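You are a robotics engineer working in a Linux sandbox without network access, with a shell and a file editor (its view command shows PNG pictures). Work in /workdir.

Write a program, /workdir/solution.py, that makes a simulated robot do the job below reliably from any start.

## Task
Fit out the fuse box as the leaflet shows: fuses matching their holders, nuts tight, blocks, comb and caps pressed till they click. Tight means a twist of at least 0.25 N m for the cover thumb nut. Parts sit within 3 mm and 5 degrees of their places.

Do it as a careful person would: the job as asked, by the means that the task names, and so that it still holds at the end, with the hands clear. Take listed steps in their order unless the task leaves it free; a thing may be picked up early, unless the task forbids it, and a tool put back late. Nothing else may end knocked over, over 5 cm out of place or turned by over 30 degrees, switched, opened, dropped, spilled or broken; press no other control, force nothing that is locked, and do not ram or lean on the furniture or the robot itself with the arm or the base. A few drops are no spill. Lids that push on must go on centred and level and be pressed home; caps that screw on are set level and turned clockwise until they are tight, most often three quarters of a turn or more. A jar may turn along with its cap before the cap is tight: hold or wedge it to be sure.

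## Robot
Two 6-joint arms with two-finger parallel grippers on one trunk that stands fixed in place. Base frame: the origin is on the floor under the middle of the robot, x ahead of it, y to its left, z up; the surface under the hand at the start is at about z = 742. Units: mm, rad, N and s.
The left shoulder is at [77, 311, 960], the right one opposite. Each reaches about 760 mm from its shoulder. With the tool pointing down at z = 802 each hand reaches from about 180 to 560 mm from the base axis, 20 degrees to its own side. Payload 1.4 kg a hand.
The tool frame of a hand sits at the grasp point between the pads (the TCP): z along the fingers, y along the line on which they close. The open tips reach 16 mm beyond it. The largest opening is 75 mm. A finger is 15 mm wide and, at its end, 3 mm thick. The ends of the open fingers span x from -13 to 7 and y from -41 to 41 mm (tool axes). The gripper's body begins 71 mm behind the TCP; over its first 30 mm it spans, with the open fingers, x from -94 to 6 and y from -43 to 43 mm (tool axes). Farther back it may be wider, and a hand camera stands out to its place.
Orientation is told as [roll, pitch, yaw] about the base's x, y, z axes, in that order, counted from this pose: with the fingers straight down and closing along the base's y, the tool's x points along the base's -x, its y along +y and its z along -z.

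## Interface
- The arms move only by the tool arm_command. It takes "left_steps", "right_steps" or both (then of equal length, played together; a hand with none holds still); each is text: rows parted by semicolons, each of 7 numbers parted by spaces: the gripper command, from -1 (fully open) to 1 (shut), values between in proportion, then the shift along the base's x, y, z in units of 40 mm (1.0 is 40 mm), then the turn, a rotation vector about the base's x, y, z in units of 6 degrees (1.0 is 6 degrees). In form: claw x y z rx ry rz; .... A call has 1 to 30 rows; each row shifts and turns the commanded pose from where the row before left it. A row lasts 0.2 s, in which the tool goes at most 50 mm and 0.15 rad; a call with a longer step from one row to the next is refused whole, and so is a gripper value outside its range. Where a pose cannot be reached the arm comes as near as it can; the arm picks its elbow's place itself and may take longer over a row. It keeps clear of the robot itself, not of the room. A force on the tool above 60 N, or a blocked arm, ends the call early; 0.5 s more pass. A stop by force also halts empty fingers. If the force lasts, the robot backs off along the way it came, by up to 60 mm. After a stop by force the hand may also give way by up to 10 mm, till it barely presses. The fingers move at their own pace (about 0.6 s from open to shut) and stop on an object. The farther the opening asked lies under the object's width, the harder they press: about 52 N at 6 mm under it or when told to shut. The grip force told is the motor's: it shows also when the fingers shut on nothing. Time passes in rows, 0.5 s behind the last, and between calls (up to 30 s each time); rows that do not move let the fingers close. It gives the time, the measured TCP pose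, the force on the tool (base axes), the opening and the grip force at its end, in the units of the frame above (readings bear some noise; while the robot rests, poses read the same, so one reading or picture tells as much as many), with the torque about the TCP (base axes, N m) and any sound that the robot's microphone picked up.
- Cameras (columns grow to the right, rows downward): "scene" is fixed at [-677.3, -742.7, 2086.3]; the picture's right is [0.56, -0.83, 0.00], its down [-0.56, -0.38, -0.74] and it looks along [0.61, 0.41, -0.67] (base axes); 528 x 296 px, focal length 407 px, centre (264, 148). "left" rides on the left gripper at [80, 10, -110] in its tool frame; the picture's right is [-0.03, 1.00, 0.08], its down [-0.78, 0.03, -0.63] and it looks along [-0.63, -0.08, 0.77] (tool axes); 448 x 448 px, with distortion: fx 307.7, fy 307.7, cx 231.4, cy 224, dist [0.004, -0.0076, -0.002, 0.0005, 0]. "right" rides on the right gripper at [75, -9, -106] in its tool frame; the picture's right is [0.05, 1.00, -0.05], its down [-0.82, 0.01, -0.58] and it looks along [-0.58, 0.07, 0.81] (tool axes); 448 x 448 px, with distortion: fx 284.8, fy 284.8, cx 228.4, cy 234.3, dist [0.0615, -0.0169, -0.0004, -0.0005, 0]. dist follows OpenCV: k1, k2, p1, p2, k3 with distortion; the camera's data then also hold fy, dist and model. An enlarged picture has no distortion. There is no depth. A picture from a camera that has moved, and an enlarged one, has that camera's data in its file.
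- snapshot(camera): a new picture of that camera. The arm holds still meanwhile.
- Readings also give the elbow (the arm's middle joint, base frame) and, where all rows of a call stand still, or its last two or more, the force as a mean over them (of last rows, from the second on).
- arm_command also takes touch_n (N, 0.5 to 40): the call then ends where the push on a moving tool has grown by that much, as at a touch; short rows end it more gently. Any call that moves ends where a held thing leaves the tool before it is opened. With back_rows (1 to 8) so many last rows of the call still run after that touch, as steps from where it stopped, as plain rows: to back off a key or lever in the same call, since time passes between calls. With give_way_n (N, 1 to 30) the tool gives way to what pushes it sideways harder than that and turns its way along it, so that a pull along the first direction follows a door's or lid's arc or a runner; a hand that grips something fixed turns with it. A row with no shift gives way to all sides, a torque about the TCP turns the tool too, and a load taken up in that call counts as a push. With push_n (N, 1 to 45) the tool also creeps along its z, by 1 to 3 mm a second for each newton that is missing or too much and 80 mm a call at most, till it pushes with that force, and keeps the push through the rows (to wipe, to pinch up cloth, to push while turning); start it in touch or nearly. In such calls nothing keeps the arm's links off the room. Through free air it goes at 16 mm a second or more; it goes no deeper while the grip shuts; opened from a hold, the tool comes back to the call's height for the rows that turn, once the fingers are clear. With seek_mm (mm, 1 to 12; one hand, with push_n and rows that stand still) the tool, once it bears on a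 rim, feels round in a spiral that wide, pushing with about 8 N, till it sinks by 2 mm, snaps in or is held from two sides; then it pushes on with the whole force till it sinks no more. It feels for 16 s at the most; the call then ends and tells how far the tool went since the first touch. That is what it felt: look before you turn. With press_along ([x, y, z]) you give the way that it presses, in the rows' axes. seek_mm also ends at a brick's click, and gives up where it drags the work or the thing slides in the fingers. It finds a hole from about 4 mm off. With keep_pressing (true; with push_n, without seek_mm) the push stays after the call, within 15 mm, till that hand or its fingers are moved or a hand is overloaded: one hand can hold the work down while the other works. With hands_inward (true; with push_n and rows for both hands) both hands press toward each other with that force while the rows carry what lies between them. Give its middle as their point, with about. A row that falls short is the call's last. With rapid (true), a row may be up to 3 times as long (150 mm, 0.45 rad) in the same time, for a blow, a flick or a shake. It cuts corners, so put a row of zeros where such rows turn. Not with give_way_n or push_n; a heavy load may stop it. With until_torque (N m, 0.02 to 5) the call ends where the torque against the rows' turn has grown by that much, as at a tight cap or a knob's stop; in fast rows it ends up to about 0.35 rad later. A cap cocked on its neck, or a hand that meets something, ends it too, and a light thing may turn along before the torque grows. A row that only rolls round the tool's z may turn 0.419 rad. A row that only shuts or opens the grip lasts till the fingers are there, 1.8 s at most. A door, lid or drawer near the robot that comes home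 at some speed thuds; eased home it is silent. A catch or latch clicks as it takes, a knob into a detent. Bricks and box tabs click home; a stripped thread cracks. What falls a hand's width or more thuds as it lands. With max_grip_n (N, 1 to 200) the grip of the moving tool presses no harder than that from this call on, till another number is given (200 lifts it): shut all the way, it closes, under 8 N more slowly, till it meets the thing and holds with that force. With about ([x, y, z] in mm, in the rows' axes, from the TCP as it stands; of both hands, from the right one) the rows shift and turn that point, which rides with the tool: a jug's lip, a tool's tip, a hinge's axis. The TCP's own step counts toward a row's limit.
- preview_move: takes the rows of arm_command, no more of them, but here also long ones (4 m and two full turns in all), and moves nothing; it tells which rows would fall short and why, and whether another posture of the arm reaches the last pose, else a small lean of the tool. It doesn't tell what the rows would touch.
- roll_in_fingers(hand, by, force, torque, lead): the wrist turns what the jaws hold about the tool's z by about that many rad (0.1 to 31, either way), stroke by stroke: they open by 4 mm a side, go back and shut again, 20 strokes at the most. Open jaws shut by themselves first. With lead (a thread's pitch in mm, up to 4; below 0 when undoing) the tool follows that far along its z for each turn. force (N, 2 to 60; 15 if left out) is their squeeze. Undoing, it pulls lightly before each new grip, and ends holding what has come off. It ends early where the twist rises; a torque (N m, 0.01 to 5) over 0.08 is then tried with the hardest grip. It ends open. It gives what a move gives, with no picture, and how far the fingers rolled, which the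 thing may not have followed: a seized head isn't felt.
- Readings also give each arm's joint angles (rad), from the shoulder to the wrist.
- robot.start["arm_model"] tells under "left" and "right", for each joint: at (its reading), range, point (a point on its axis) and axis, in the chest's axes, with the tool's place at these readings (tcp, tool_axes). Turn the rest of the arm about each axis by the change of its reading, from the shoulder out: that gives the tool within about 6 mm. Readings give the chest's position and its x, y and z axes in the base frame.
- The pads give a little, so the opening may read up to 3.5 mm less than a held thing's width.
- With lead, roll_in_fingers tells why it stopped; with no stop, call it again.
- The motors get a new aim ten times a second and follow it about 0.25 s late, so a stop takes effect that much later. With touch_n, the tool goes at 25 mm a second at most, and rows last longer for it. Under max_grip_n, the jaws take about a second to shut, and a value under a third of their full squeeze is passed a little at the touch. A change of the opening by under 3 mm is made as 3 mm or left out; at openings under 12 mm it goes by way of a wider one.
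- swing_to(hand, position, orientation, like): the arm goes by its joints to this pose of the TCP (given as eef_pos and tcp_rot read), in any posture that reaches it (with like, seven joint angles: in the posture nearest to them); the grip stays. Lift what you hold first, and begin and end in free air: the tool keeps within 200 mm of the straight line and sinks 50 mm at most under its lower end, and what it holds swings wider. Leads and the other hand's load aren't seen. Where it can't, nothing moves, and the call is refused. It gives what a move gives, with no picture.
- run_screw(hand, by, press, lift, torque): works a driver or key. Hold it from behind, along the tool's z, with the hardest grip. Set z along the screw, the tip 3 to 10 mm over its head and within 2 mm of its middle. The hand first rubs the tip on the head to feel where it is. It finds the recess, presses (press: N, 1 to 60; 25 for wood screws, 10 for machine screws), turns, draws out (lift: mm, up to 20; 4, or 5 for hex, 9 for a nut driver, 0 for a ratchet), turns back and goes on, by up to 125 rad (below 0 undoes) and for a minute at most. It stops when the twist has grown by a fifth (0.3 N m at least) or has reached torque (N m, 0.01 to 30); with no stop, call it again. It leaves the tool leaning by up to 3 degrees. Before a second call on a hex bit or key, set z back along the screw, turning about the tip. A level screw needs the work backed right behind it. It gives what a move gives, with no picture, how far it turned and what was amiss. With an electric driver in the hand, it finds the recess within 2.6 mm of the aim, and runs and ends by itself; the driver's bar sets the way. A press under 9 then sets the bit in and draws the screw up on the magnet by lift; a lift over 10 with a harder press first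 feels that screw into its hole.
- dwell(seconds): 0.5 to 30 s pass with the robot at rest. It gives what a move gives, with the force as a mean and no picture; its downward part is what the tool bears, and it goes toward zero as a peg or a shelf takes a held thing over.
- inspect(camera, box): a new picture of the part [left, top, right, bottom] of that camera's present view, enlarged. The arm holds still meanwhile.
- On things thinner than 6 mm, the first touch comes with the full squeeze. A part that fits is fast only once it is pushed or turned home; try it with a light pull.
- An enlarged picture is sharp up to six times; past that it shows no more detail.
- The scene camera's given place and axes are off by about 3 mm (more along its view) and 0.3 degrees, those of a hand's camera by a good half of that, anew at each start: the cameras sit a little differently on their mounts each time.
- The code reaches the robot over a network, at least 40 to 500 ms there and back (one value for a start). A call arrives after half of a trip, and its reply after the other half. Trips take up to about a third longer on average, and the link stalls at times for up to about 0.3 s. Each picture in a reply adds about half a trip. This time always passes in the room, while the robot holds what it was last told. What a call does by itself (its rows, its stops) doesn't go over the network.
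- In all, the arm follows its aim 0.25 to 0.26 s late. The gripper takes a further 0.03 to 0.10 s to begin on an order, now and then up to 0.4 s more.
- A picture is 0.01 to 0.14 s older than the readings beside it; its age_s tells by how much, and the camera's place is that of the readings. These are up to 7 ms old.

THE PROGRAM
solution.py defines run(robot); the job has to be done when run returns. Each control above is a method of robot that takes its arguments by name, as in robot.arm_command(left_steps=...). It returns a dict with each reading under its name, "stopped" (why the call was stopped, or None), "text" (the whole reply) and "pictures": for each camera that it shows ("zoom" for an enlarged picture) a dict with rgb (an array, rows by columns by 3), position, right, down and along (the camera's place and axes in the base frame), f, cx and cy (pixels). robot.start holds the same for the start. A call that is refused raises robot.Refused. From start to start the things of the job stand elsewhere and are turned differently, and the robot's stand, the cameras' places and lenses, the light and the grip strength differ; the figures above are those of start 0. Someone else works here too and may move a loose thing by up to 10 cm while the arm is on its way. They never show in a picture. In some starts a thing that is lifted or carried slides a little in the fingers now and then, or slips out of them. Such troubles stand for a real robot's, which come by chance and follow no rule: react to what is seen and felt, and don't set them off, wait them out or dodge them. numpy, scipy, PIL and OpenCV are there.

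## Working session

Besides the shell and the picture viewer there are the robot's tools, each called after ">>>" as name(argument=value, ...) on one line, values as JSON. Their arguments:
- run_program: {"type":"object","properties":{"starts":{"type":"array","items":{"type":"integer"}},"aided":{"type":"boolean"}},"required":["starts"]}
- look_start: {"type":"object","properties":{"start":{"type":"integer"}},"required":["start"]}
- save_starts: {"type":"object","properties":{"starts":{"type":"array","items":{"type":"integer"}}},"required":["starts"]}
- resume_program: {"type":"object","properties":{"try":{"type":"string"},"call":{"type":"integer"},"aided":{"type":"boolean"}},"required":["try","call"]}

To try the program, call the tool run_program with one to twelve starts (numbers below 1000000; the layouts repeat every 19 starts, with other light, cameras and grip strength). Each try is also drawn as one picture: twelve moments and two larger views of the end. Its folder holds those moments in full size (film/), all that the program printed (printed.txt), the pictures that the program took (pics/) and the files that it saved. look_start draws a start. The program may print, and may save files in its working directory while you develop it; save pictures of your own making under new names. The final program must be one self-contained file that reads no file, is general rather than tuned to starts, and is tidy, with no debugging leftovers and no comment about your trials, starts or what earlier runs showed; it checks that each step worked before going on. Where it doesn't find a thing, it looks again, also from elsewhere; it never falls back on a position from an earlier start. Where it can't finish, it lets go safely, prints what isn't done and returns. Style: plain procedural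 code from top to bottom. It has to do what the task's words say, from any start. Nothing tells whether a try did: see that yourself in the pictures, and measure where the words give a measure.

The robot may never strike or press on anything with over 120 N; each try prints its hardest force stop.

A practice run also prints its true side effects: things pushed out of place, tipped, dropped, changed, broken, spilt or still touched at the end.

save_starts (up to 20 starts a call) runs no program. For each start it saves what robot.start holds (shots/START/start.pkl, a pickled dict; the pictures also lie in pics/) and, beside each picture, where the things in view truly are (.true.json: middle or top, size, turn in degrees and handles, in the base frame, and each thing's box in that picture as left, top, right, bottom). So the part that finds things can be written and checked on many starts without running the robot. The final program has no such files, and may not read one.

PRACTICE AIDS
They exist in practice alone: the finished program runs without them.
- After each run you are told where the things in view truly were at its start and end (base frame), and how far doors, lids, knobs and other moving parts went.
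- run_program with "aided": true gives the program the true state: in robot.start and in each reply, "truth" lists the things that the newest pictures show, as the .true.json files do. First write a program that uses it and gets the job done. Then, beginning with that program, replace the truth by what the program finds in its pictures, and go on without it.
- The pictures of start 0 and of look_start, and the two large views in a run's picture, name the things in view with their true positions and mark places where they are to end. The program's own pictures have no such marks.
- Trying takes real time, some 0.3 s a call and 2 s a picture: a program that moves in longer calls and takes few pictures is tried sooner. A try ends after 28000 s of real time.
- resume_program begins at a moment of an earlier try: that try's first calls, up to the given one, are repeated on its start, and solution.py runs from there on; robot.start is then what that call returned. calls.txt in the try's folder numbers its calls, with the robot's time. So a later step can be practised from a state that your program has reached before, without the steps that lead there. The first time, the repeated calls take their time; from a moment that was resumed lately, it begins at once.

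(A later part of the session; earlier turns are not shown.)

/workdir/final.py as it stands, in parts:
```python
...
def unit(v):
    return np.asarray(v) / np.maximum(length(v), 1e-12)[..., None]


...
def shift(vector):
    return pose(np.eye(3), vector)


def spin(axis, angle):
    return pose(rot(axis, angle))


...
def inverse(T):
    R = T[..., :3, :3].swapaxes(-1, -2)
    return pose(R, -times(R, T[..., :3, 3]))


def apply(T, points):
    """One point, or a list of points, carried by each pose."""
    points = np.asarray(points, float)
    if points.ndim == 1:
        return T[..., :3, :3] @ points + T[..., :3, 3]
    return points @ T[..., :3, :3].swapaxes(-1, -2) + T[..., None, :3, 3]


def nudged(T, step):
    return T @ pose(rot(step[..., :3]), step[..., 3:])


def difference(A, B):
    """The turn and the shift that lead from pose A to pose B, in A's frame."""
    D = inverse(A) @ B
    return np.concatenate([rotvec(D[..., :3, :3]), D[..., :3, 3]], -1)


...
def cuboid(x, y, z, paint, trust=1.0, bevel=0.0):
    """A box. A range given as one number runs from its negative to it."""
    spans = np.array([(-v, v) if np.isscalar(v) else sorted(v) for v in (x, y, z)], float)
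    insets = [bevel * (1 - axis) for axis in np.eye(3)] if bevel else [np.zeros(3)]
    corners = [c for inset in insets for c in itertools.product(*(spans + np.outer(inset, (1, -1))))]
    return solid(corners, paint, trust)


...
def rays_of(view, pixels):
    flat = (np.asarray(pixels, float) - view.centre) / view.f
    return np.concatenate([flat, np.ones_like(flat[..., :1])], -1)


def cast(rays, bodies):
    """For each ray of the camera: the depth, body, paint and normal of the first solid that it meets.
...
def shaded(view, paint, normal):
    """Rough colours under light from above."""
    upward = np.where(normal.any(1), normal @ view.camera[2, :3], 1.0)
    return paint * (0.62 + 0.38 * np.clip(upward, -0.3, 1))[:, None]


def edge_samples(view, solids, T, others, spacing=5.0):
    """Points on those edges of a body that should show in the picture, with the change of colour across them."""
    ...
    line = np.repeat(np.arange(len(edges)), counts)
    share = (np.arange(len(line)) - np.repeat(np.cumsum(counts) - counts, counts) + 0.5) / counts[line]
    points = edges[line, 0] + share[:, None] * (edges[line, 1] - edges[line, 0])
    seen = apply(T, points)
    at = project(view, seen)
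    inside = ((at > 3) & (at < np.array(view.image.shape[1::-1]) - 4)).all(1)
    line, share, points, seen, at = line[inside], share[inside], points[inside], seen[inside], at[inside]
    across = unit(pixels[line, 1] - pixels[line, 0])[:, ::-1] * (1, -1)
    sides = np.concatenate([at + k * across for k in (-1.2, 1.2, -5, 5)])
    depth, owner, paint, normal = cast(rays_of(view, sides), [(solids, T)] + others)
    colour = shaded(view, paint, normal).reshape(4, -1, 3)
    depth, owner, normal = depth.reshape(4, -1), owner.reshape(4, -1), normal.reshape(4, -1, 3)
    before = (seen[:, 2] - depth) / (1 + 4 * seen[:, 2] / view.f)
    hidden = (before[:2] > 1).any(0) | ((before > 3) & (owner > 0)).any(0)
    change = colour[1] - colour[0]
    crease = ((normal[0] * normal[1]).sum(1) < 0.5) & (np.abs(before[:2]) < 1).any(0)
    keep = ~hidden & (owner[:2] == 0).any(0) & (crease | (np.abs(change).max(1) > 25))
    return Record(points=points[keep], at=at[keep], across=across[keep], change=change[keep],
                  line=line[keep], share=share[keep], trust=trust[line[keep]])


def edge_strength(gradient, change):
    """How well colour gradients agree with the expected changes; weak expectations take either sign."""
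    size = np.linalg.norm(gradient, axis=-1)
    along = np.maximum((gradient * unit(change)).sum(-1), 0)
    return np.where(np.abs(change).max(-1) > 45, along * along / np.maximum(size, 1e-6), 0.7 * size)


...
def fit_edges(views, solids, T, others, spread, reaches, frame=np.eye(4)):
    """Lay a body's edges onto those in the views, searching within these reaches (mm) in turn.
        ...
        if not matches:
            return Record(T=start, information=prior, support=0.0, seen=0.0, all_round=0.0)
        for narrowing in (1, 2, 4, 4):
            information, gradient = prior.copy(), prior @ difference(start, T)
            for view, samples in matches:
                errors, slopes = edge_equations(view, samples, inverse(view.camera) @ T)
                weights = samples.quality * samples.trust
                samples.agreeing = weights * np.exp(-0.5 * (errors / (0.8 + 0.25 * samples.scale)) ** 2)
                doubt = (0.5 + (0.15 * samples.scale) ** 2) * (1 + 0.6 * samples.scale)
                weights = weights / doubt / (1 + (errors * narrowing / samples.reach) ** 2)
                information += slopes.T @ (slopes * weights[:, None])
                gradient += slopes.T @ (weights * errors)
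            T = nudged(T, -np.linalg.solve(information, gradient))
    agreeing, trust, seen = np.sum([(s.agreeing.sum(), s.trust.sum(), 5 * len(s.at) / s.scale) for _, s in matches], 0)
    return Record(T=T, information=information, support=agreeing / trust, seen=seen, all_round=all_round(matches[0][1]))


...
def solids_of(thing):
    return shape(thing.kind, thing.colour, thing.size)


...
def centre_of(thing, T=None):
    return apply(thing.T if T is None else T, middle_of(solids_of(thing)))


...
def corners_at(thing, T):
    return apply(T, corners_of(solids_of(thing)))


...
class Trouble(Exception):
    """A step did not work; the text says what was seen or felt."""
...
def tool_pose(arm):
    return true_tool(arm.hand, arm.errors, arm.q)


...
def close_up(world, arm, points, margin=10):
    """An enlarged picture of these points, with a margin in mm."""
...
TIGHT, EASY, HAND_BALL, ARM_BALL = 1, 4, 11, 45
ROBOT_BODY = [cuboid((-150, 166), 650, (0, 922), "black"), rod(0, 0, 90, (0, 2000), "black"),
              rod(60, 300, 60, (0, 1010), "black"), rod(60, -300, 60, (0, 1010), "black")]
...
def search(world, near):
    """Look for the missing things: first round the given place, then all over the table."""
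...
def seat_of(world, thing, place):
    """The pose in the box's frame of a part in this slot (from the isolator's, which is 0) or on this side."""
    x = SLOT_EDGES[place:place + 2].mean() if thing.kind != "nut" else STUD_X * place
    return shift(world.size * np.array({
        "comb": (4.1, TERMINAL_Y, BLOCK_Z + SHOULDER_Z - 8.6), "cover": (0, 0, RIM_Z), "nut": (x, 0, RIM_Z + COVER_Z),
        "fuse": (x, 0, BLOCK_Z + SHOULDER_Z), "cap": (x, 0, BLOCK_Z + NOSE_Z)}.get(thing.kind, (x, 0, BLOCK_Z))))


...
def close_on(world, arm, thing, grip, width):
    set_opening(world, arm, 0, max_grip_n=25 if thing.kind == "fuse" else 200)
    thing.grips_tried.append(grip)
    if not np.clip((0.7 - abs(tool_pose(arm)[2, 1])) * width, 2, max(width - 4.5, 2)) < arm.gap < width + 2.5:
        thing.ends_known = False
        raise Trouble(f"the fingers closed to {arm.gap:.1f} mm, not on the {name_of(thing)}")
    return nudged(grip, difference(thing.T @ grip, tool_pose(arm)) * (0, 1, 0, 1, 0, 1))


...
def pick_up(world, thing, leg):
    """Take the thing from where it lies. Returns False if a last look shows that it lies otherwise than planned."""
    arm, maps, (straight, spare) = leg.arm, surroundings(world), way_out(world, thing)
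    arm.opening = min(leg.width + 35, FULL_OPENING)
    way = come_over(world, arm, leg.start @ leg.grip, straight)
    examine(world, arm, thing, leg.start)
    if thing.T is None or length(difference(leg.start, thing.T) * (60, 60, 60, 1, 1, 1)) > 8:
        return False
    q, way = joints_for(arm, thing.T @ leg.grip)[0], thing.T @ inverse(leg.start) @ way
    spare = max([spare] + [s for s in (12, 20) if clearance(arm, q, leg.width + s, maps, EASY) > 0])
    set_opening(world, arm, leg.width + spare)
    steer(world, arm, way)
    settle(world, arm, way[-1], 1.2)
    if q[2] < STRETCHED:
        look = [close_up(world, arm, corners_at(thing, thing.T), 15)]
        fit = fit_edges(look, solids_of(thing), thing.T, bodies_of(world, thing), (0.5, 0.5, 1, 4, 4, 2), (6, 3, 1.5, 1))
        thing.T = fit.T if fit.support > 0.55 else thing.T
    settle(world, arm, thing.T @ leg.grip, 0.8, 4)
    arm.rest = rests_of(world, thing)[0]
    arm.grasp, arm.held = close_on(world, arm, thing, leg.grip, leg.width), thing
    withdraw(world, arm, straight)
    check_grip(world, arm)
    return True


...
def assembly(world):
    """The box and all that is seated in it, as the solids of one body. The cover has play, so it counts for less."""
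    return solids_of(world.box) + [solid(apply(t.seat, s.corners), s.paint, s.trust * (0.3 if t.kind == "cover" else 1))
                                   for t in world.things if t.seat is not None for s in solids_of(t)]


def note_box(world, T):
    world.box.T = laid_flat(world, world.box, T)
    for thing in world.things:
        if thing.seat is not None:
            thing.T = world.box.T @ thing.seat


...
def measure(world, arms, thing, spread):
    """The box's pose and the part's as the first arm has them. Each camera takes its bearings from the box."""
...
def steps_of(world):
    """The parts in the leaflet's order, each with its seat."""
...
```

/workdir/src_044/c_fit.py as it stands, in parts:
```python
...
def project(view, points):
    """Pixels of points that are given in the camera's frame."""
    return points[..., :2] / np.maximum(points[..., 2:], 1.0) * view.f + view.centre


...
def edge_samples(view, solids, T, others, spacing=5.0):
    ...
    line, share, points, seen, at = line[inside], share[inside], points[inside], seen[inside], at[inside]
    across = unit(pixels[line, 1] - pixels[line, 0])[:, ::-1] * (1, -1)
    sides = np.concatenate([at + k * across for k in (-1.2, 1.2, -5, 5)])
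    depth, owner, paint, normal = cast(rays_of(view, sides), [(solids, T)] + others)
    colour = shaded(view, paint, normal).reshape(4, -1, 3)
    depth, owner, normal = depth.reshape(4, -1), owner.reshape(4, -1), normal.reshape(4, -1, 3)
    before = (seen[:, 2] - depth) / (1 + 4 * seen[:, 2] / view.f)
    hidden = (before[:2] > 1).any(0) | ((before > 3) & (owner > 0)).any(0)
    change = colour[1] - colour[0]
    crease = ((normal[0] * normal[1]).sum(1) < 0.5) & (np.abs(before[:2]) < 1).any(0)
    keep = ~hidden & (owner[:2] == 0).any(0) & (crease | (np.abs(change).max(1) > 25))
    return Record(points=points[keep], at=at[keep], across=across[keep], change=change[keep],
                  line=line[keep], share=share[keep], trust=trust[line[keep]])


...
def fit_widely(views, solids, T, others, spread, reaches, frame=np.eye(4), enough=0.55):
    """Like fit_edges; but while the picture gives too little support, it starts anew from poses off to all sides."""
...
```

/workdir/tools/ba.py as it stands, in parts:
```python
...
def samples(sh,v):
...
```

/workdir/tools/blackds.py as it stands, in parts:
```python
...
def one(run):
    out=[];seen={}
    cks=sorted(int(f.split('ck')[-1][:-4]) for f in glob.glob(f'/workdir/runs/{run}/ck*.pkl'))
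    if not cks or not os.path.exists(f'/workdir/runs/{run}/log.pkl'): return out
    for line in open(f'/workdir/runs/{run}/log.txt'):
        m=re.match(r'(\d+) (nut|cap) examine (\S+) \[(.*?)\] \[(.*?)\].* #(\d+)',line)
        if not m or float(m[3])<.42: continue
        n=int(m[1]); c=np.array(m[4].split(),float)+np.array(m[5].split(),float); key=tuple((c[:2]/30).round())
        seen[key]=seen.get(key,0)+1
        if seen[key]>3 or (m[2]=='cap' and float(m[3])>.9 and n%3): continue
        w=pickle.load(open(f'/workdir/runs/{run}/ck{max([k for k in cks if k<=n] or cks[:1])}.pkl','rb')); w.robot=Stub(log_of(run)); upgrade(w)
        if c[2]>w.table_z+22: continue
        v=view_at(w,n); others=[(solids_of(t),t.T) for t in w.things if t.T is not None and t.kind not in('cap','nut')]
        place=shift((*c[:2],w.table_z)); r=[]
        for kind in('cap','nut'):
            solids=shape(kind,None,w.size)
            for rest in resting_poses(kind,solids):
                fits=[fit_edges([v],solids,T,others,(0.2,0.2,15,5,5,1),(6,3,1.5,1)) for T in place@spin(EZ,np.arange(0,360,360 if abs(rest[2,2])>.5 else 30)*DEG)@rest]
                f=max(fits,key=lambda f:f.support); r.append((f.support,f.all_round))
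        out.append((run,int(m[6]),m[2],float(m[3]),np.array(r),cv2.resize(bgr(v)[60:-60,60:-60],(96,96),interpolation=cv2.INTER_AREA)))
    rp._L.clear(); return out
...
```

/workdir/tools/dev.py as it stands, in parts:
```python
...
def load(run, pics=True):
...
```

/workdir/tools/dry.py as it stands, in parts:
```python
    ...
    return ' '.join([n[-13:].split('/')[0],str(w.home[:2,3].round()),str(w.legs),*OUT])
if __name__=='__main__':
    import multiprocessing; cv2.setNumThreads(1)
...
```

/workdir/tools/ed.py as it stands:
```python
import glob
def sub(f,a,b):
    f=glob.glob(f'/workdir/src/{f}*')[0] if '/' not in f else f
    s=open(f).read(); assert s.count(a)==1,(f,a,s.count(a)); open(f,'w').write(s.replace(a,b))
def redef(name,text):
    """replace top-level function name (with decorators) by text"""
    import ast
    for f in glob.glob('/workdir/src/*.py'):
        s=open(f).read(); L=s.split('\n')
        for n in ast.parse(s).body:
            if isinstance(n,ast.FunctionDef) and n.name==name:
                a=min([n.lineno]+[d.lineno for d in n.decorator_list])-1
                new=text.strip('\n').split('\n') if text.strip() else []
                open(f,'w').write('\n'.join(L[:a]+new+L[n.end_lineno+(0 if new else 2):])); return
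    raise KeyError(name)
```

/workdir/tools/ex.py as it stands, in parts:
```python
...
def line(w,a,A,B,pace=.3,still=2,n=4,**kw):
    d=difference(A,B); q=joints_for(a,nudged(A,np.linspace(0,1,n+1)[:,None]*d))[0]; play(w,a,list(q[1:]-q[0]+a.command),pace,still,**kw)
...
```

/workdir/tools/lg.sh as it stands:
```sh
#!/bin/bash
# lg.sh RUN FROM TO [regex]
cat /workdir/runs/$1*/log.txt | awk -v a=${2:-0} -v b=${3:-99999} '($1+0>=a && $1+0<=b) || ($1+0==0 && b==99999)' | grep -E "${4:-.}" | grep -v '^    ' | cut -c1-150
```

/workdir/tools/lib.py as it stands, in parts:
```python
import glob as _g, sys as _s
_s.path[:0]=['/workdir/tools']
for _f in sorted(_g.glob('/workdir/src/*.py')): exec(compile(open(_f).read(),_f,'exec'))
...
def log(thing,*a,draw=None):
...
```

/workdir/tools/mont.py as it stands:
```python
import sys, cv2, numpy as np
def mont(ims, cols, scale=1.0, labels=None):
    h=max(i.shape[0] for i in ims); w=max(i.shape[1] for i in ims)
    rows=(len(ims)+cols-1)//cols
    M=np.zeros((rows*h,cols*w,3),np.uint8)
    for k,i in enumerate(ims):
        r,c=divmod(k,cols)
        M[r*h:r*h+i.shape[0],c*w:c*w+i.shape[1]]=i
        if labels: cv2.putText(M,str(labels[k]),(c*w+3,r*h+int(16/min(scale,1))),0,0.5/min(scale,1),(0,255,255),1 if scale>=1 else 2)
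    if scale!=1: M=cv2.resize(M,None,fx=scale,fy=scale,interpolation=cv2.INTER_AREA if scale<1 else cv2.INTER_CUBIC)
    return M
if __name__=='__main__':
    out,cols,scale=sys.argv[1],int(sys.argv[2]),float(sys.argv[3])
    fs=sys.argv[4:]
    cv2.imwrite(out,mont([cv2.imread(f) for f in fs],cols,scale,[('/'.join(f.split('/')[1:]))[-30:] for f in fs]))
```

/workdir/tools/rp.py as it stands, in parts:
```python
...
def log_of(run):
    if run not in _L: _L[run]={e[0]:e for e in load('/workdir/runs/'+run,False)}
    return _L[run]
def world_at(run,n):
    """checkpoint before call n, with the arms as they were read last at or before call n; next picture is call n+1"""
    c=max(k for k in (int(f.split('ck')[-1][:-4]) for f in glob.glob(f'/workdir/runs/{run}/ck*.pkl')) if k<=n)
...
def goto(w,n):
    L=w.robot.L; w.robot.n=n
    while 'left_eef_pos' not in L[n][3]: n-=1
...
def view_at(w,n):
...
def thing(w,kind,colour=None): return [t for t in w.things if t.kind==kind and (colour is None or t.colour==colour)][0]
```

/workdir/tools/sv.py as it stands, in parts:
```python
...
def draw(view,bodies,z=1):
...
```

View /tmp/a.png

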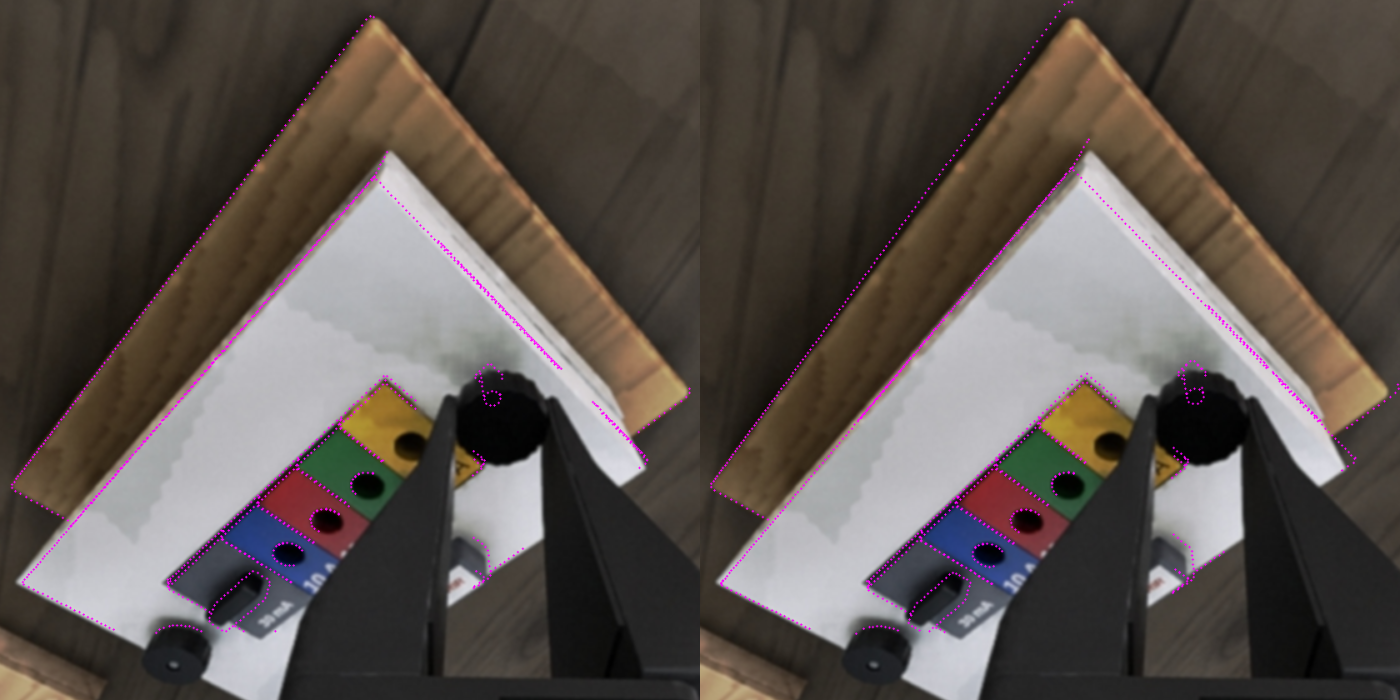

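```bash
cd /workdir && cat > tools/t_meas.py <<'EOF'
"""replay two-camera measures: t_meas.py TAG STRIDE"""
import sys; sys.path[:0]=['/workdir/tools']
from rp import *
import lib,re,multiprocessing
lib.log=lambda *a,**k:R.append(a)
R=[]
def one(d):
    run=d.split('/')[-1]; out=[]; lines=[l for l in open(d+'/log.txt') if re.match(r'\d+ \w+ off ',l)]
    for i,l in enumerate(lines):
        p=l.split(); n=int(p[0])
        if i%int(sys.argv[2]) and not (p[1]=='nut' and '273' in run): continue
        w=world_at(run,n-4); L=w.robot.L; t,seat=[(t,s) for t,s in steps_of(w) if t.seat is None][0]
        arms=[w.arms[HANDS.index(L[k][2]['camera'])] for k in (n-3,n-1)]
        off=np.array(re.search(r'\[(.*?)\]',l)[1].split(),float)*(DEG,DEG,DEG,1,1,1)
        t.T=nudged(w.box.T@seat,off)
        try:
            box,_=measure(w,arms[:1],t,[.1]*6); goto(w,n-4)
            t.T=nudged(nudged(box@seat,off),np.random.default_rng(n).normal(0,1,6)*(DEG,DEG,DEG,.7,.7,.7)); R.clear()
            box,part=measure(w,arms,t,IN_HAND_SPREAD)
        except Trouble: continue
        out.append((run,n,t.kind,R[0][2],R[0][3],box[2,3]-w.table_z,part.support,difference(box@seat,part.T)[3:],off[3:]))
    return out
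if __name__=='__main__':
    cv2.setNumThreads(1); r=sum(multiprocessing.Pool(2,maxtasksperchild=1).map(one,sorted(glob.glob('/workdir/runs/044_*')),1),[]); pickle.dump(r,open(f'/tmp/meas_{sys.argv[1]}.pkl','wb'))
    for k in STRAIGHT:
        a=np.array([x[3:7] for x in r if x[2]==k]); print(k[:4],len(a),'own',np.percentile(a[:,0],[0,10,50]).round(2),'obs',np.percentile(a[:,1],[0,10,50]).round(2),'dz',a[:,2].mean().round(2),a[:,2].std().round(2),'part',np.percentile(a[:,3],[0,10,50]).round(2))
    print([(x[1],*np.round(x[3:7],2).tolist(),x[7].round(1).tolist()) for x in r if x[2]=='nut' and '273' in x[0]])
EOF
time python3 tools/t_meas.py old 2; cat > /tmp/e4.py <<'EOF'
import sys; sys.path[:0]=['/workdir/tools']
from ed import *
sub('c_','''    sides = np.concatenate([at + k * across for k in (-1.2, 1.2, -5, 5)])
    depth, owner, paint, normal = cast(rays_of(view, sides), [(solids, T)] + others)
    colour = shaded(view, paint, normal).reshape(4, -1, 3)
''','''    rays = rays_of(view, np.concatenate([at + k * across for k in (-1.2, 1.2, -5, 5)]))
    depth, owner, paint, normal = cast(rays, [(solids, T)] + others)
    colour, steepness = shaded(view, paint, normal).reshape(4, -1, 3), np.clip(-3 * (normal * rays).sum(1), 0.01, 1).reshape(4, -1)
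''')
sub('c_','''    hidden = (before[:2] > 1).any(0)''','''    hidden = (before * steepness > 1)[:2].any(0)''')
EOF
python3 /tmp/e4.py; python3 tools/t_meas.py new 2
```

```text
isol 18 own [0.6  0.68 0.75] obs [0.73 0.75 0.79] dz 0.92 0.79 part [0.54 0.55 0.65]
hold 55 own [0.57 0.71 0.76] obs [0.6  0.65 0.72] dz 0.39 0.48 part [0.42 0.6  0.66]
comb 13 own [0.73 0.73 0.75] obs [0.68 0.7  0.77] dz 0.03 0.54 part [0.4  0.56 0.63]
cove 14 own [0.62 0.7  0.74] obs [0.41 0.5  0.57] dz -0.71 1.12 part [0.61 0.65 0.73]
nut 26 own [0.51 0.55 0.7 ] obs [0.56 0.59 0.71] dz 0.24 1.21 part [0.31 0.42 0.69]
fuse 47 own [0.62 0.65 0.71] obs [0.59 0.61 0.69] dz 0.46 0.71 part [0.47 0.56 0.65]
cap 46 own [0.54 0.6  0.69] obs [0.39 0.47 0.61] dz 0.58 0.87 part [0.77 0.83 0.93]
[(822, 0.81, 0.59, -0.59, 0.74, [0.9, 1.0, 27.8]), (830, 0.81, 0.59, -0.64, 0.77, [-1.5, 0.6, 16.8]), (993, 0.63, 0.76, 2.66, 0.37, [-4.5, 0.4, 19.6]), (1000, 0.58, 0.77, 2.72, 0.31, [-1.6, -2.9, 12.5]), (1044, 0.56, 0.8, 3.51, 0.35, [-0.5, -0.5, 13.6])]
isol 18 own [0.58 0.6  0.72] obs [0.73 0.73 0.77] dz 0.92 0.79 part [0.54 0.55 0.65]
hold 55 own [0.57 0.71 0.76] obs [0.56 0.61 0.68] dz 0.39 0.48 part [0.42 0.6  0.66]
comb 13 own [0.64 0.65 0.69] obs [0.63 0.64 0.69] dz 0.01 0.54 part [0.4  0.56 0.62]
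cove 14 own [0.62 0.7  0.74] obs [0.41 0.45 0.55] dz -0.72 1.12 part [0.61 0.63 0.73]
nut 26 own [0.38 0.46 0.6 ] obs [0.55 0.59 0.7 ] dz 0.25 1.24 part [0.32 0.4  0.69]
fuse 47 own [0.56 0.6  0.7 ] obs [0.59 0.62 0.68] dz 0.44 0.7 part [0.46 0.56 0.65]
cap 46 own [0.53 0.6  0.69] obs [0.38 0.48 0.59] dz 0.53 0.83 part [0.78 0.82 0.9 ]
[(822, 0.81, 0.59, -0.59, 0.74, [1.8, 0.6, 28.3]), (830, 0.81, 0.59, -0.63, 0.77, [-1.5, 0.6, 16.8]), (993, 0.38, 0.77, 2.8, 0.32, [-5.7, -1.8, 15.8]), (1000, 0.47, 0.77, 2.82, 0.33, [-1.6, -2.7, 12.1]), (1044, 0.44, 0.8, 3.62, 0.33, [-0.5, -0.3, 13.3])]
real	2m42.688s
user	5m20.624s
sys	0m1.837s
```

```bash
cd /workdir && cp src_044/c_fit.py src/c_fit.py && cat > /tmp/t7.py <<'EOF'
import sys; sys.path[:0]=['/workdir/tools']
from rp import *
run='044_start273'; w=world_at(run,996); fixed=assembly(w); v=view_at(w,997)
B=nudged(w.box.T,np.array([0,-.2,1.4,1.4,.8,-.4])*(DEG,DEG,DEG,1,1,1)); T=inverse(v.camera)@B; print(inverse(T)[:3,3]/w.size,len(v.riders))
for p in [(125,40,0),(125,40,18.1),(123.5,40,19.6),(102,30,19.6),(102,30,22.8),(102,30,44.4),(102,30,75.1)]:
    s=apply(T,w.size*np.array([p,np.add(p,(0,1,0))])); at=project(v,s); ac=unit(at[1]-at[0])[::-1]*(1,-1)
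    d,o,pa,n=cast(rays_of(v,np.array([at[0]+k*ac for k in(-1.2,1.2,-5,5)])),[(fixed,T)]+v.riders)
    print(p,at[0].round(),((s[0,2]-d)/(1+4*s[0,2]/v.f)).round(1),o,pa[:2].tolist())
EOF
python3 /tmp/t7.py; sed -n 1,43p src/b_shapes.py | cut -c1-160
```

```text
[132.3   69.67 242.88] 2
(125, 40, 0) [304.  94.] [-inf  4.6 -inf  4.8] [-1  0 -1  0] [[100.0, 85.0, 75.0], [185.0, 135.0, 100.0]]
(125, 40, 18.1) [306.  98.] [-inf  0.1 -inf  0.1] [-1  0 -1  0] [[100.0, 85.0, 75.0], [185.0, 135.0, 100.0]]
(123.5, 40, 19.6) [304. 100.] [-0.1 -0.1 -inf -0.3] [ 0  0 -1  0] [[185.0, 135.0, 100.0], [185.0, 135.0, 100.0]]
(102, 30, 19.6) [289. 142.] [0.1 1.3 0.3 5.1] [0 0 0 0] [[185.0, 135.0, 100.0], [225.0, 225.0, 220.0]]
(102, 30, 22.8) [289. 143.] [-0.8  1.3 -0.6  5. ] [0 0 0 0] [[185.0, 135.0, 100.0], [225.0, 225.0, 220.0]]
(102, 30, 44.4) [290. 153.] [-1.2  1.1 -5.3  4.5] [0 0 0 0] [[225.0, 225.0, 220.0], [225.0, 225.0, 220.0]]
(102, 30, 75.1) [292. 170.] [-1.  -0.1 -4.3 -0.3] [0 0 0 0] [[225.0, 225.0, 220.0], [225.0, 225.0, 220.0]]


# ---------------------------------------------------------------------------
# Shapes: each kind of thing is a list of convex solids, in mm at size 1
# ---------------------------------------------------------------------------
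PAINT = {
    "white": (225, 225, 220), "grey": (95, 100, 110), "black": (35, 35, 38), "steel": (170, 170, 175),
    "blue": (35, 75, 180), "red": (195, 35, 40), "green": (45, 140, 60), "yellow": (235, 195, 45),
    "orange": (215, 85, 35), "copper": (215, 130, 75), "board": (185, 135, 100), "pine": (240, 205, 160),
    "table": (100, 85, 75), "paper": (220, 220, 220), "gloss": (75, 78, 85),
}


def solid(corners, paint, trust=1.0):
    """A convex solid: its planes, and its edges with the two planes that meet in each."""
    corners = np.asarray(corners, float)
    hull = ConvexHull(corners)
    first, plane_of = np.unique(hull.equations.round(4) + 0.0, axis=0, return_index=True, return_inverse=True)[1:]
    planes, edges = hull.equations[first], []
    for i, neighbours in enumerate(hull.neighbors):
        for j in neighbours:
            if plane_of[i] < plane_of[j]:
                ends = corners[np.intersect1d(hull.simplices[i], hull.simplices[j])]
                edges.append([ends[0], ends[1], planes[plane_of[i], :3], planes[plane_of[j], :3]])
    middle = (corners.min(0) + corners.max(0)) / 2
    return Record(corners=corners, planes=planes, edges=np.array(edges), paint=paint, trust=trust,
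                  middle=middle, radius=np.linalg.norm(corners - middle, axis=1).max())


def cuboid(x, y, z, paint, trust=1.0, bevel=0.0):
    """A box. A range given as one number runs from its negative to it."""
    spans = np.array([(-v, v) if np.isscalar(v) else sorted(v) for v in (x, y, z)], float)
    insets = [bevel * (1 - axis) for axis in np.eye(3)] if bevel else [np.zeros(3)]
    corners = [c for inset in insets for c in itertools.product(*(spans + np.outer(inset, (1, -1))))]
    return solid(corners, paint, trust)


def turned(x, y, profile, paint, trust=1.0, sides=15):
    """A solid of revolution about z through (x, y), from its (radius, height) pairs."""
    angles = np.arange(sides) * 2 * math.pi / sides
    swell = 1 + (math.pi / sides) ** 2 / 4
    return solid([(x + swell * r * math.cos(a), y + swell * r * math.sin(a), z) for r, z in profile for a in angles],
                 paint, trust)
```

```bash
cd /workdir && python3 /tmp/e4.py && cat > /tmp/t4.py <<'EOF'
import sys; sys.path[:0]=['/workdir/tools']
from rp import *
import lib
run='044_start273'; L=log_of(run)
w=world_at(run,996); fixed=assembly(w); ims=[]
for n in (990,997,1041):
    wide,close=view_at(w,n),view_at(w,n+1)
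    seat=w.box.T@seat_of(w,thing(w,'nut'),1); sight=unit(wide.camera[:3,3]-seat[:3,3]); nut=[(solids_of(thing(w,'nut')),shift(20*EZ)@seat)]
    for d in (-3,0,4):
        f=fit_edges([wide,close],fixed,shift(d*sight)@w.box.T@spin(EZ,1.4*DEG),nut,(0.3,0.3,0.8,3,3,1.5),(5,2.5,1.2))
        print(n,d,f.support.round(2),(difference(w.box.T,f.T)/(DEG,DEG,DEG,1,1,1)).round(1))
        if n==997 and d==-3: ims=[draw(v,[(fixed,f.T)],2) for v in (wide,close)]
cv2.imwrite('/tmp/a.png',np.hstack([cv2.resize(i,(700,700),interpolation=cv2.INTER_AREA) for i in ims]))
EOF
python3 /tmp/t4.py
```

```text
990 -3 0.39 [-0.2 -0.1  1.2  0.4  0.1 -0.6]
990 0 0.38 [ 0.3 -0.9  1.8  3.9  2.   2.7]
990 4 0.39 [ 0.3 -0.9  1.8  4.   2.   2.9]
997 -3 0.56 [-0.2 -0.3  1.1  1.2  1.  -0.7]
997 0 0.39 [-0.1 -0.1  1.3  0.8  0.8 -0.9]
997 4 0.33 [ 0.3 -1.   1.8  5.2  2.6  3.3]
1041 -3 0.4 [ 0.  -0.   1.3  0.7  0.5 -0.3]
1041 0 0.4 [-0.1 -0.1  1.4  1.3  0.6  0.3]
1041 4 0.35 [ 0.5 -1.   2.   5.3  2.8  4.2]
```

View /tmp/a.png

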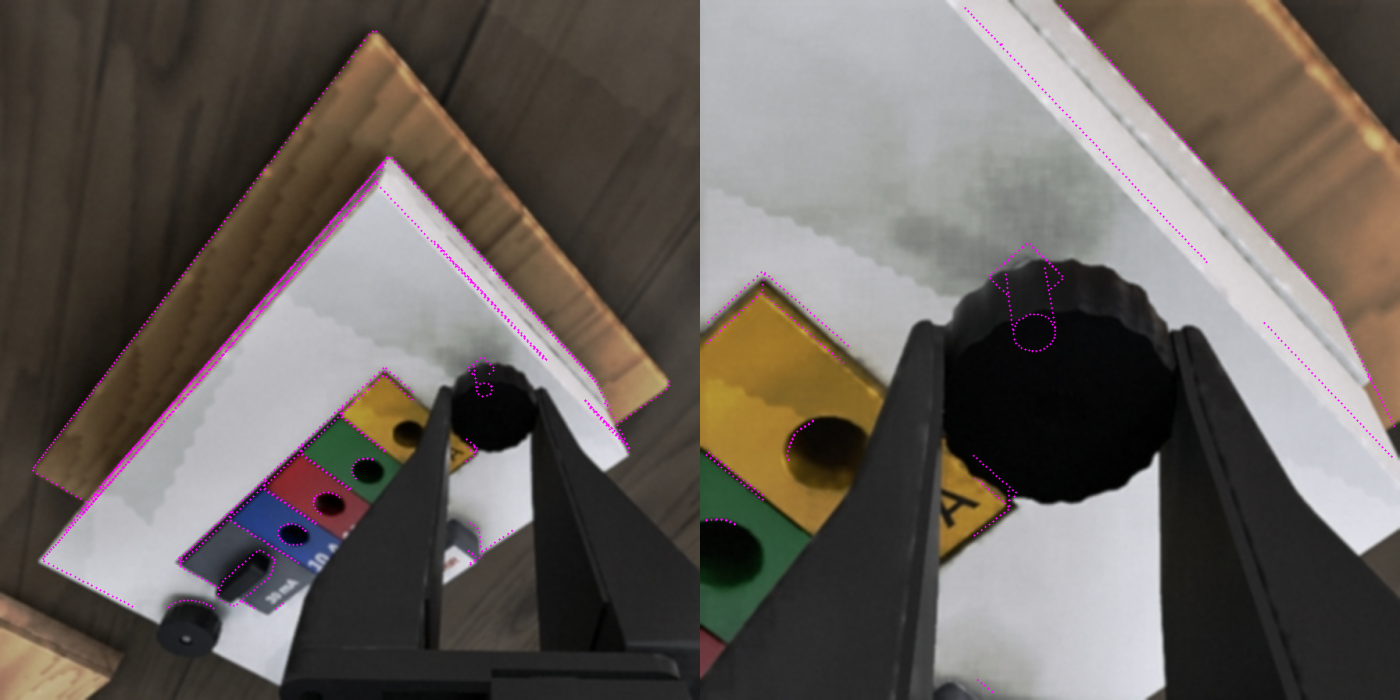

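```bash
cd /workdir && cp src_044/c_fit.py src/c_fit.py && cat > /tmp/e5.py <<'EOF'
import sys; sys.path[:0]=['/workdir/tools']
from ed import *
redef('measure','''
def measure(world, arms, thing, spread):
    """The box's pose and the part's as the first arm has them. Each camera takes its bearings from the box;
    if two then disagree about the part, the first may have misjudged how far off the box is."""
    fixed, solids, points = assembly(world), solids_of(thing), corners_at(thing, thing.T)
    views, boxes = [], []
    for arm in arms:
        wide = close_up(world, arm, corners_at(world.box, world.box.T))
        views.append(close_up(world, arm, [*points, *(points - 15 * EZ)], 20 if thing.kind in ROUND else 15))
        boxes.append(fit_widely([wide, views[-1]], fixed, world.box.T, [(solids, thing.T)], (0.3, 0.3, 0.8, 3, 3, 1.5), (5, 2.5, 1.2)))
    if max(box.support for box in boxes) < 0.35:
        raise Trouble("the box is not where it was")

    def attempt(method, reaches, farther=0):
        box = shift(farther * unit(centre_of(thing) - views[0].camera[:3, 3])) @ boxes[0].T
        views[-1].camera = box @ inverse(boxes[-1].T) @ wide.camera
        fit = method(views, solids, thing.T, [(fixed, box)], spread, reaches, tool_pose(arms[0]))
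        return Record(box=box, part=fit, score=fit.support - 0.01 * abs(farther))

    attempts = [attempt(fit_widely, (5, 2.5, 1.2, 0.8)), attempt(fit_edges, (1.2, 1.2, 0.8))]
    if len(arms) > 1 and max(a.score for a in attempts) < 0.6:
        attempts += [attempt(fit_edges, (2.5, 1.2, 0.8), farther) for farther in (-6, -3, 3, 6)]
    best = max(attempts, key=lambda a: a.score)
    views[-1].camera = best.box @ inverse(boxes[-1].T) @ wide.camera  # dev
    for view in views: view.hiding = [(fixed, best.box)]  # dev
    log(thing, 'measure', *[b.support for b in boxes], *[difference(world.box.T, b.T)[2:] / (DEG, 1, 1, 1) for b in boxes], best.part.support, difference(thing.T, best.part.T) / (DEG, DEG, DEG, 1, 1, 1), *['DEPTH'] * int(best.score < best.part.support), draw=(views, solids, best.part.T))
    note_box(world, max(boxes, key=lambda box: box.support * box.seen).T)
    return best.box, best.part
''')
EOF
python3 /tmp/e5.py; python3 tools/t_meas.py new 2; python3 - <<'EOF'
import pickle,numpy as np
a,b=[pickle.load(open(f'/tmp/meas_{t}.pkl','rb')) for t in('old','new')]
for x,y in zip(a,b):
    if abs(x[6]-y[6])>.005: print(x[0][-3:],x[1],x[2],round(x[6],2),round(y[6],2),x[7].round(1),y[7].round(1))
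EOF
```

```text
isol 18 own [0.6  0.68 0.75] obs [0.73 0.75 0.79] dz 0.92 0.79 part [0.54 0.55 0.65]
hold 55 own [0.57 0.71 0.76] obs [0.6  0.65 0.72] dz 0.39 0.48 part [0.42 0.6  0.66]
comb 13 own [0.73 0.73 0.75] obs [0.68 0.7  0.77] dz 0.24 0.94 part [0.43 0.56 0.63]
cove 14 own [0.62 0.7  0.74] obs [0.41 0.5  0.57] dz -0.71 1.12 part [0.61 0.65 0.73]
nut 26 own [0.51 0.55 0.7 ] obs [0.56 0.59 0.71] dz -0.15 0.86 part [0.35 0.48 0.69]
fuse 47 own [0.62 0.65 0.71] obs [0.59 0.61 0.69] dz 0.52 0.71 part [0.47 0.56 0.65]
cap 46 own [0.54 0.6  0.69] obs [0.39 0.47 0.61] dz 0.58 0.87 part [0.77 0.83 0.93]
[(822, 0.81, 0.59, -0.59, 0.74, [0.9, 1.0, 27.8]), (830, 0.81, 0.59, -0.64, 0.77, [-1.5, 0.6, 16.8]), (993, 0.63, 0.76, -2.53, 0.49, [-1.8, 2.7, 25.2]), (1000, 0.58, 0.77, 0.12, 0.35, [-0.1, -0.9, 15.8]), (1044, 0.56, 0.8, 0.93, 0.38, [1.0, 1.6, 17.2])]
273 993 nut 0.37 0.49 [-4.5  0.4 19.6] [-1.8  2.7 25.2]
273 1000 nut 0.31 0.35 [-1.6 -2.9 12.5] [-0.1 -0.9 15.8]
273 1044 nut 0.35 0.38 [-0.5 -0.5 13.6] [ 1.   1.6 17.2]
280 1358 fuse 0.6 0.64 [ 1.4 -0.3 32.8] [ 1.4 -0.5 32.7]
281 672 comb 0.4 0.43 [ 0.3 -0.8  9.6] [-2.4 -0.8  6.7]
```

```bash
cd /workdir && cp src_044/k_mount.py src/k_mount.py && cat > /tmp/e6.py <<'EOF'
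import sys; sys.path[:0]=['/workdir/tools']
from ed import *
sub('c_','''                doubt = (0.5 + (0.15 * samples.scale) ** 2) * (1 + 0.6 * samples.scale)
''','''                doubt = (0.5 + (0.15 * samples.scale) ** 2) * (1 + 0.6 * samples.scale) * np.where(is_faint(samples.change), max(reach, 1), 1)
''')
sub('c_','''def edge_strength(''','''def is_faint(change):
    return np.abs(change).max(-1) <= 45


def edge_strength(''')
EOF
python3 /tmp/e6.py; python3 /tmp/t4.py; cat >> /tmp/t7.py <<'EOF'
for n in (997,998):
    v=view_at(w,n); s=edge_samples(v,fixed,inverse(v.camera)@B,v.riders); p=s.points/w.size; k=(p[:,0]>101)&(p[:,2]>70); print(len(p),s.trust.sum(),k.sum(),s.trust[k].sum(),np.unique(s.change[k].round(),axis=0))
EOF
python3 /tmp/t7.py | tail -7
```

```text
990 -3 0.63 [ 0.1 -0.8  2.   3.4  1.3  2.2]
990 0 0.63 [ 0.1 -0.8  2.   3.5  1.4  2.4]
990 4 0.62 [ 0.2 -0.9  1.9  3.8  1.7  2.7]
997 -3 0.69 [-0.  -0.1  1.4  0.9  0.8 -0.9]
997 0 0.6 [-0.  -0.3  1.6  1.7  0.9 -0.2]
997 4 0.55 [ 0.1 -1.   2.   5.1  2.2  3.3]
1041 -3 0.65 [-0.1 -0.2  1.5  1.1  0.5 -0. ]
1041 0 0.61 [-0.1 -0.2  1.6  1.7  0.6  0.6]
1041 4 0.55 [ 0.2 -1.   2.2  5.1  2.   3.8]
675 295.2 108 27.29999999999999 [[-125. -140. -145.]
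 [ -86.  -86.  -84.]
 [ -85.  -85.  -83.]
 [  85.   85.   83.]
 [ 125.  140.  145.]]
302 162.25 75 22.5 [[-85. -85. -83.]
 [ 85.  85.  83.]]
```

```bash
cd /workdir && cp src_044/c_fit.py src/c_fit.py && cat > /tmp/e6.py <<'EOF'
import sys; sys.path[:0]=['/workdir/tools']
from ed import *
sub('c_','''                doubt = (0.5 + (0.15 * samples.scale) ** 2) * (1 + 0.6 * samples.scale)
''','''                doubt = (0.5 + (0.15 * samples.scale) ** 2) * (1 + 0.6 * samples.scale) * np.where(samples.one_paint, 2 * reach, 1)
''')
sub('c_','''line=line[keep], share=share[keep], trust=trust[line[keep]])''','''line=line[keep], share=share[keep], trust=trust[line[keep]], one_paint=one_paint[keep])''')
sub('c_','''    change = colour[1] - colour[0]
''','''    change, one_paint = colour[1] - colour[0], np.equal(*paint.reshape(4, -1, 3)[:2]).all(1)
''')
EOF
python3 /tmp/e6.py; python3 /tmp/t4.py; python3 tools/t_meas.py new 2
```

```text
990 -3 0.67 [-0.  -0.1  1.2  0.   0.1 -1.1]
990 0 0.67 [-0.  -0.1  1.2  0.2  0.1 -0.9]
990 4 0.67 [-0.1 -0.2  1.2  0.4  0.1 -0.7]
997 -3 0.65 [ 0.1 -0.1  1.3  0.7  0.8 -1.1]
997 0 0.65 [ 0.  -0.1  1.3  0.9  0.8 -1. ]
997 4 0.65 [-0.  -0.2  1.3  1.1  0.8 -0.8]
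1041 -3 0.66 [ 0.  -0.   1.3  0.6  0.4 -0.5]
1041 0 0.66 [ 0.  -0.1  1.4  0.8  0.5 -0.2]
1041 4 0.66 [-0.1 -0.2  1.4  1.2  0.5  0.1]
isol 18 own [0.69 0.71 0.75] obs [0.64 0.73 0.78] dz 0.79 0.78 part [0.55 0.59 0.65]
hold 55 own [0.66 0.72 0.76] obs [0.59 0.64 0.71] dz 0.3 0.46 part [0.57 0.61 0.66]
comb 13 own [0.71 0.73 0.75] obs [0.67 0.7  0.76] dz -0.07 0.53 part [0.38 0.56 0.63]
cove 14 own [0.62 0.69 0.73] obs [0.42 0.5  0.57] dz -0.59 1.02 part [0.62 0.65 0.73]
nut 26 own [0.49 0.55 0.7 ] obs [0.55 0.59 0.71] dz 0.03 0.81 part [0.43 0.52 0.67]
fuse 47 own [0.62 0.65 0.71] obs [0.59 0.61 0.69] dz 0.6 0.67 part [0.47 0.57 0.65]
cap 46 own [0.54 0.6  0.69] obs [0.37 0.46 0.6 ] dz 0.62 0.87 part [0.77 0.82 0.92]
[(822, 0.81, 0.58, -0.55, 0.74, [1.9, 0.5, 28.4]), (830, 0.81, 0.59, -0.61, 0.75, [-0.9, 0.3, 17.1]), (993, 0.68, 0.77, -0.9, 0.5, [-1.2, 2.5, 25.0]), (1000, 0.66, 0.77, -0.63, 0.56, [3.1, 1.9, 21.1]), (1044, 0.68, 0.8, 0.02, 0.43, [4.1, 4.4, 22.2])]
```

```bash
cd /workdir
cat > /tmp/e7.py <<'EOF'
import sys; sys.path[:0]=['/workdir/tools']
from ed import *
sub('g_','cuboid((-150, 166), 650, (0, 922), "black")','cuboid((-150, 179), 650, (0, 934), "black")')
sub('j_','''    thing.grips_tried.append(grip)
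''','')
sub('j_','''    arm.opening = min(leg.width + 35, FULL_OPENING)
''','''    arm.opening = min(leg.width + 35, FULL_OPENING)
    thing.grips_tried.append(leg.grip)
''')
EOF
python3 /tmp/e7.py; tools/lg.sh 044_start271 1900 2030 'SLIDE|dragged|found|TROU|>>' | cut -c1-120 | awk 'NR<60' ; tools/lg.sh 044_start271 300 420 'LEG|closed|again|TROU|DRAG|hand' | cut -c1-130
```

```text
1927  >> heard: snap 
1969  >> heard: snap 
1972 box SLIDE 129.2 ('right', array([ 0.57, -0.01, -0.82])) 
1980  dragged [0.3 -0.8 0.0] [-0.1 0.2 -0.0] [0.4 0.1 -0.3] 
1981  dragged [2.4 -1.3 -2.2] [1.9 0.4 0.4] [-2.7 0.0 0.1] 
1982  dragged [3.4 -1.6 -1.5] [4.1 0.7 0.7] [-4.8 1.6 0.2] 
1983  dragged [4.3 -2.0 -1.2] [6.3 1.0 1.0] [-7.6 -0.5 1.4] 
1984  dragged [13.4 -0.8 1.9] [6.9 1.2 0.6] [-8.0 -3.0 -0.7] 
1985  dragged [16.3 6.6 1.4] [8.8 -0.2 0.3] [-10.4 1.3 0.3] 
1986  dragged [44 -2.2 10.8] [5.6 0.2 -1.9] [-6.6 -1.3 1.5] 
1987  dragged [45 -2.4 10.3] [7.7 0.5 -3.9] [-15.2 -5.6 10.1] 
1988  dragged [46 -2.8 10.2] [10.0 0.9 -4.0] [-15.6 -5.5 10.9] 
1989  dragged [47 -2.8 11.2] [12.2 1.4 -4.0] [-15.8 0.5 10.5] 
1990  dragged [48 -3.3 11.6] [14.4 1.9 -4.0] [-18.6 -6.0 9.6] 
1991  dragged [56 -2.3 13.1] [15.2 2.2 -4.0] [-13.1 -1.9 6.4] 
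1992  dragged [104 9.2 20.5] [8.0 0.2 -4.0] [-6.4 -0.5 0.9] 
1993  dragged [104 8.1 16.2] [10.4 -1.7 -4.0] [-18.5 -0.9 9.0] 
1994  dragged [134 0.6 17.7] [6.7 -2.0 -4.0] [-8.9 0.3 4.2] 
1999 box found .18 [1.2 2.7 -2.2 0.1] #217
2001 box found .30 [-1.8 21.9 -25.8 -0.2] #218
2003 box found .71 [0.4 2.5 -24.4 -0.2] #219
2003 box SLIDE 24.4 ('left', array([ 0.57, -0.  , -0.82])) 
2010  dragged [1.4 0.5 8.1] [-0.3 -0.1 -1.6] [-6.4 2.4 8.6] 
2011  dragged [2.0 0.8 8.1] [2.0 -0.3 -3.2] [-10.0 5.0 12.8] 
2012  dragged [2.7 1.4 8.3] [4.3 -0.6 -4.0] [-12.6 5.4 14.9] 
2013  dragged [3.5 1.9 8.6] [6.5 -1.0 -4.0] [-14.8 5.4 15.1] 
2014  dragged [4.3 2.2 8.5] [8.7 -1.4 -4.0] [-17.0 6.8 14.9] 
2015  dragged [5.1 2.2 9.2] [11.0 -1.9 -4.0] [-18.4 7.6 14.0] 
2016  dragged [6.2 2.6 9.9] [13.1 -2.4 -4.0] [-17.7 3.8 15.6] 
2017  dragged [7.0 2.4 10.5] [15.4 -2.9 -4.0] [-17.6 2.9 15.9] 
2018  dragged [75 -16.6 34] [4.3 0.4 -4.0] [-2.6 -1.8 0.2] 
2022 box found .60 [1.3 7.1 19.2 0.1] #220
2022 box SLIDE -19.0 None 
2022  TROUBLE the box could not be slid to its place @ slide_box 
2029 box found .59 [-0.3 1.3 -0.5 -0.0] #221
2029 box SLIDE -18.6 None 
2029  TROUBLE the box could not be slid to its place @ slide_box 
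309 bfuse LEG left 10.5 table 58.2 21 [722 20.3] 
316 bfuse again .65 .55 [2.6 -2.8 -1.5] #37
318 bfuse closed .00 21 [0.1 0.3 0.1 2.7 -1.9 0.6] 
318  TROUBLE the fingers closed to 0.0 mm, not on the blue fuse @ make_room deliver pick_up close_on 
329 bfuse LEG left 11.3 table 58.2 21 [723 21.3] 
341 bfuse LEG left inf table 62.0 13 [721 -18.3] 
341 bfuse DRAG [-60 120 0.0] right [0.6 0.5 -0.6] [14.1 -28.3 -0.3] 
371 bfuse LEG left inf table 62.0 13 [726 -4.7] 
371 bfuse DRAG [-100 80 0.0] right [0.8 0.1 -0.6] [23.0 -18.4 5.7] 
398 bfuse LEG left inf table 62.0 13 [720 7.7] 
398 bfuse DRAG [-80 60 0.0] right [0.8 0.1 -0.6] [23.5 -17.6 3.1] 
```

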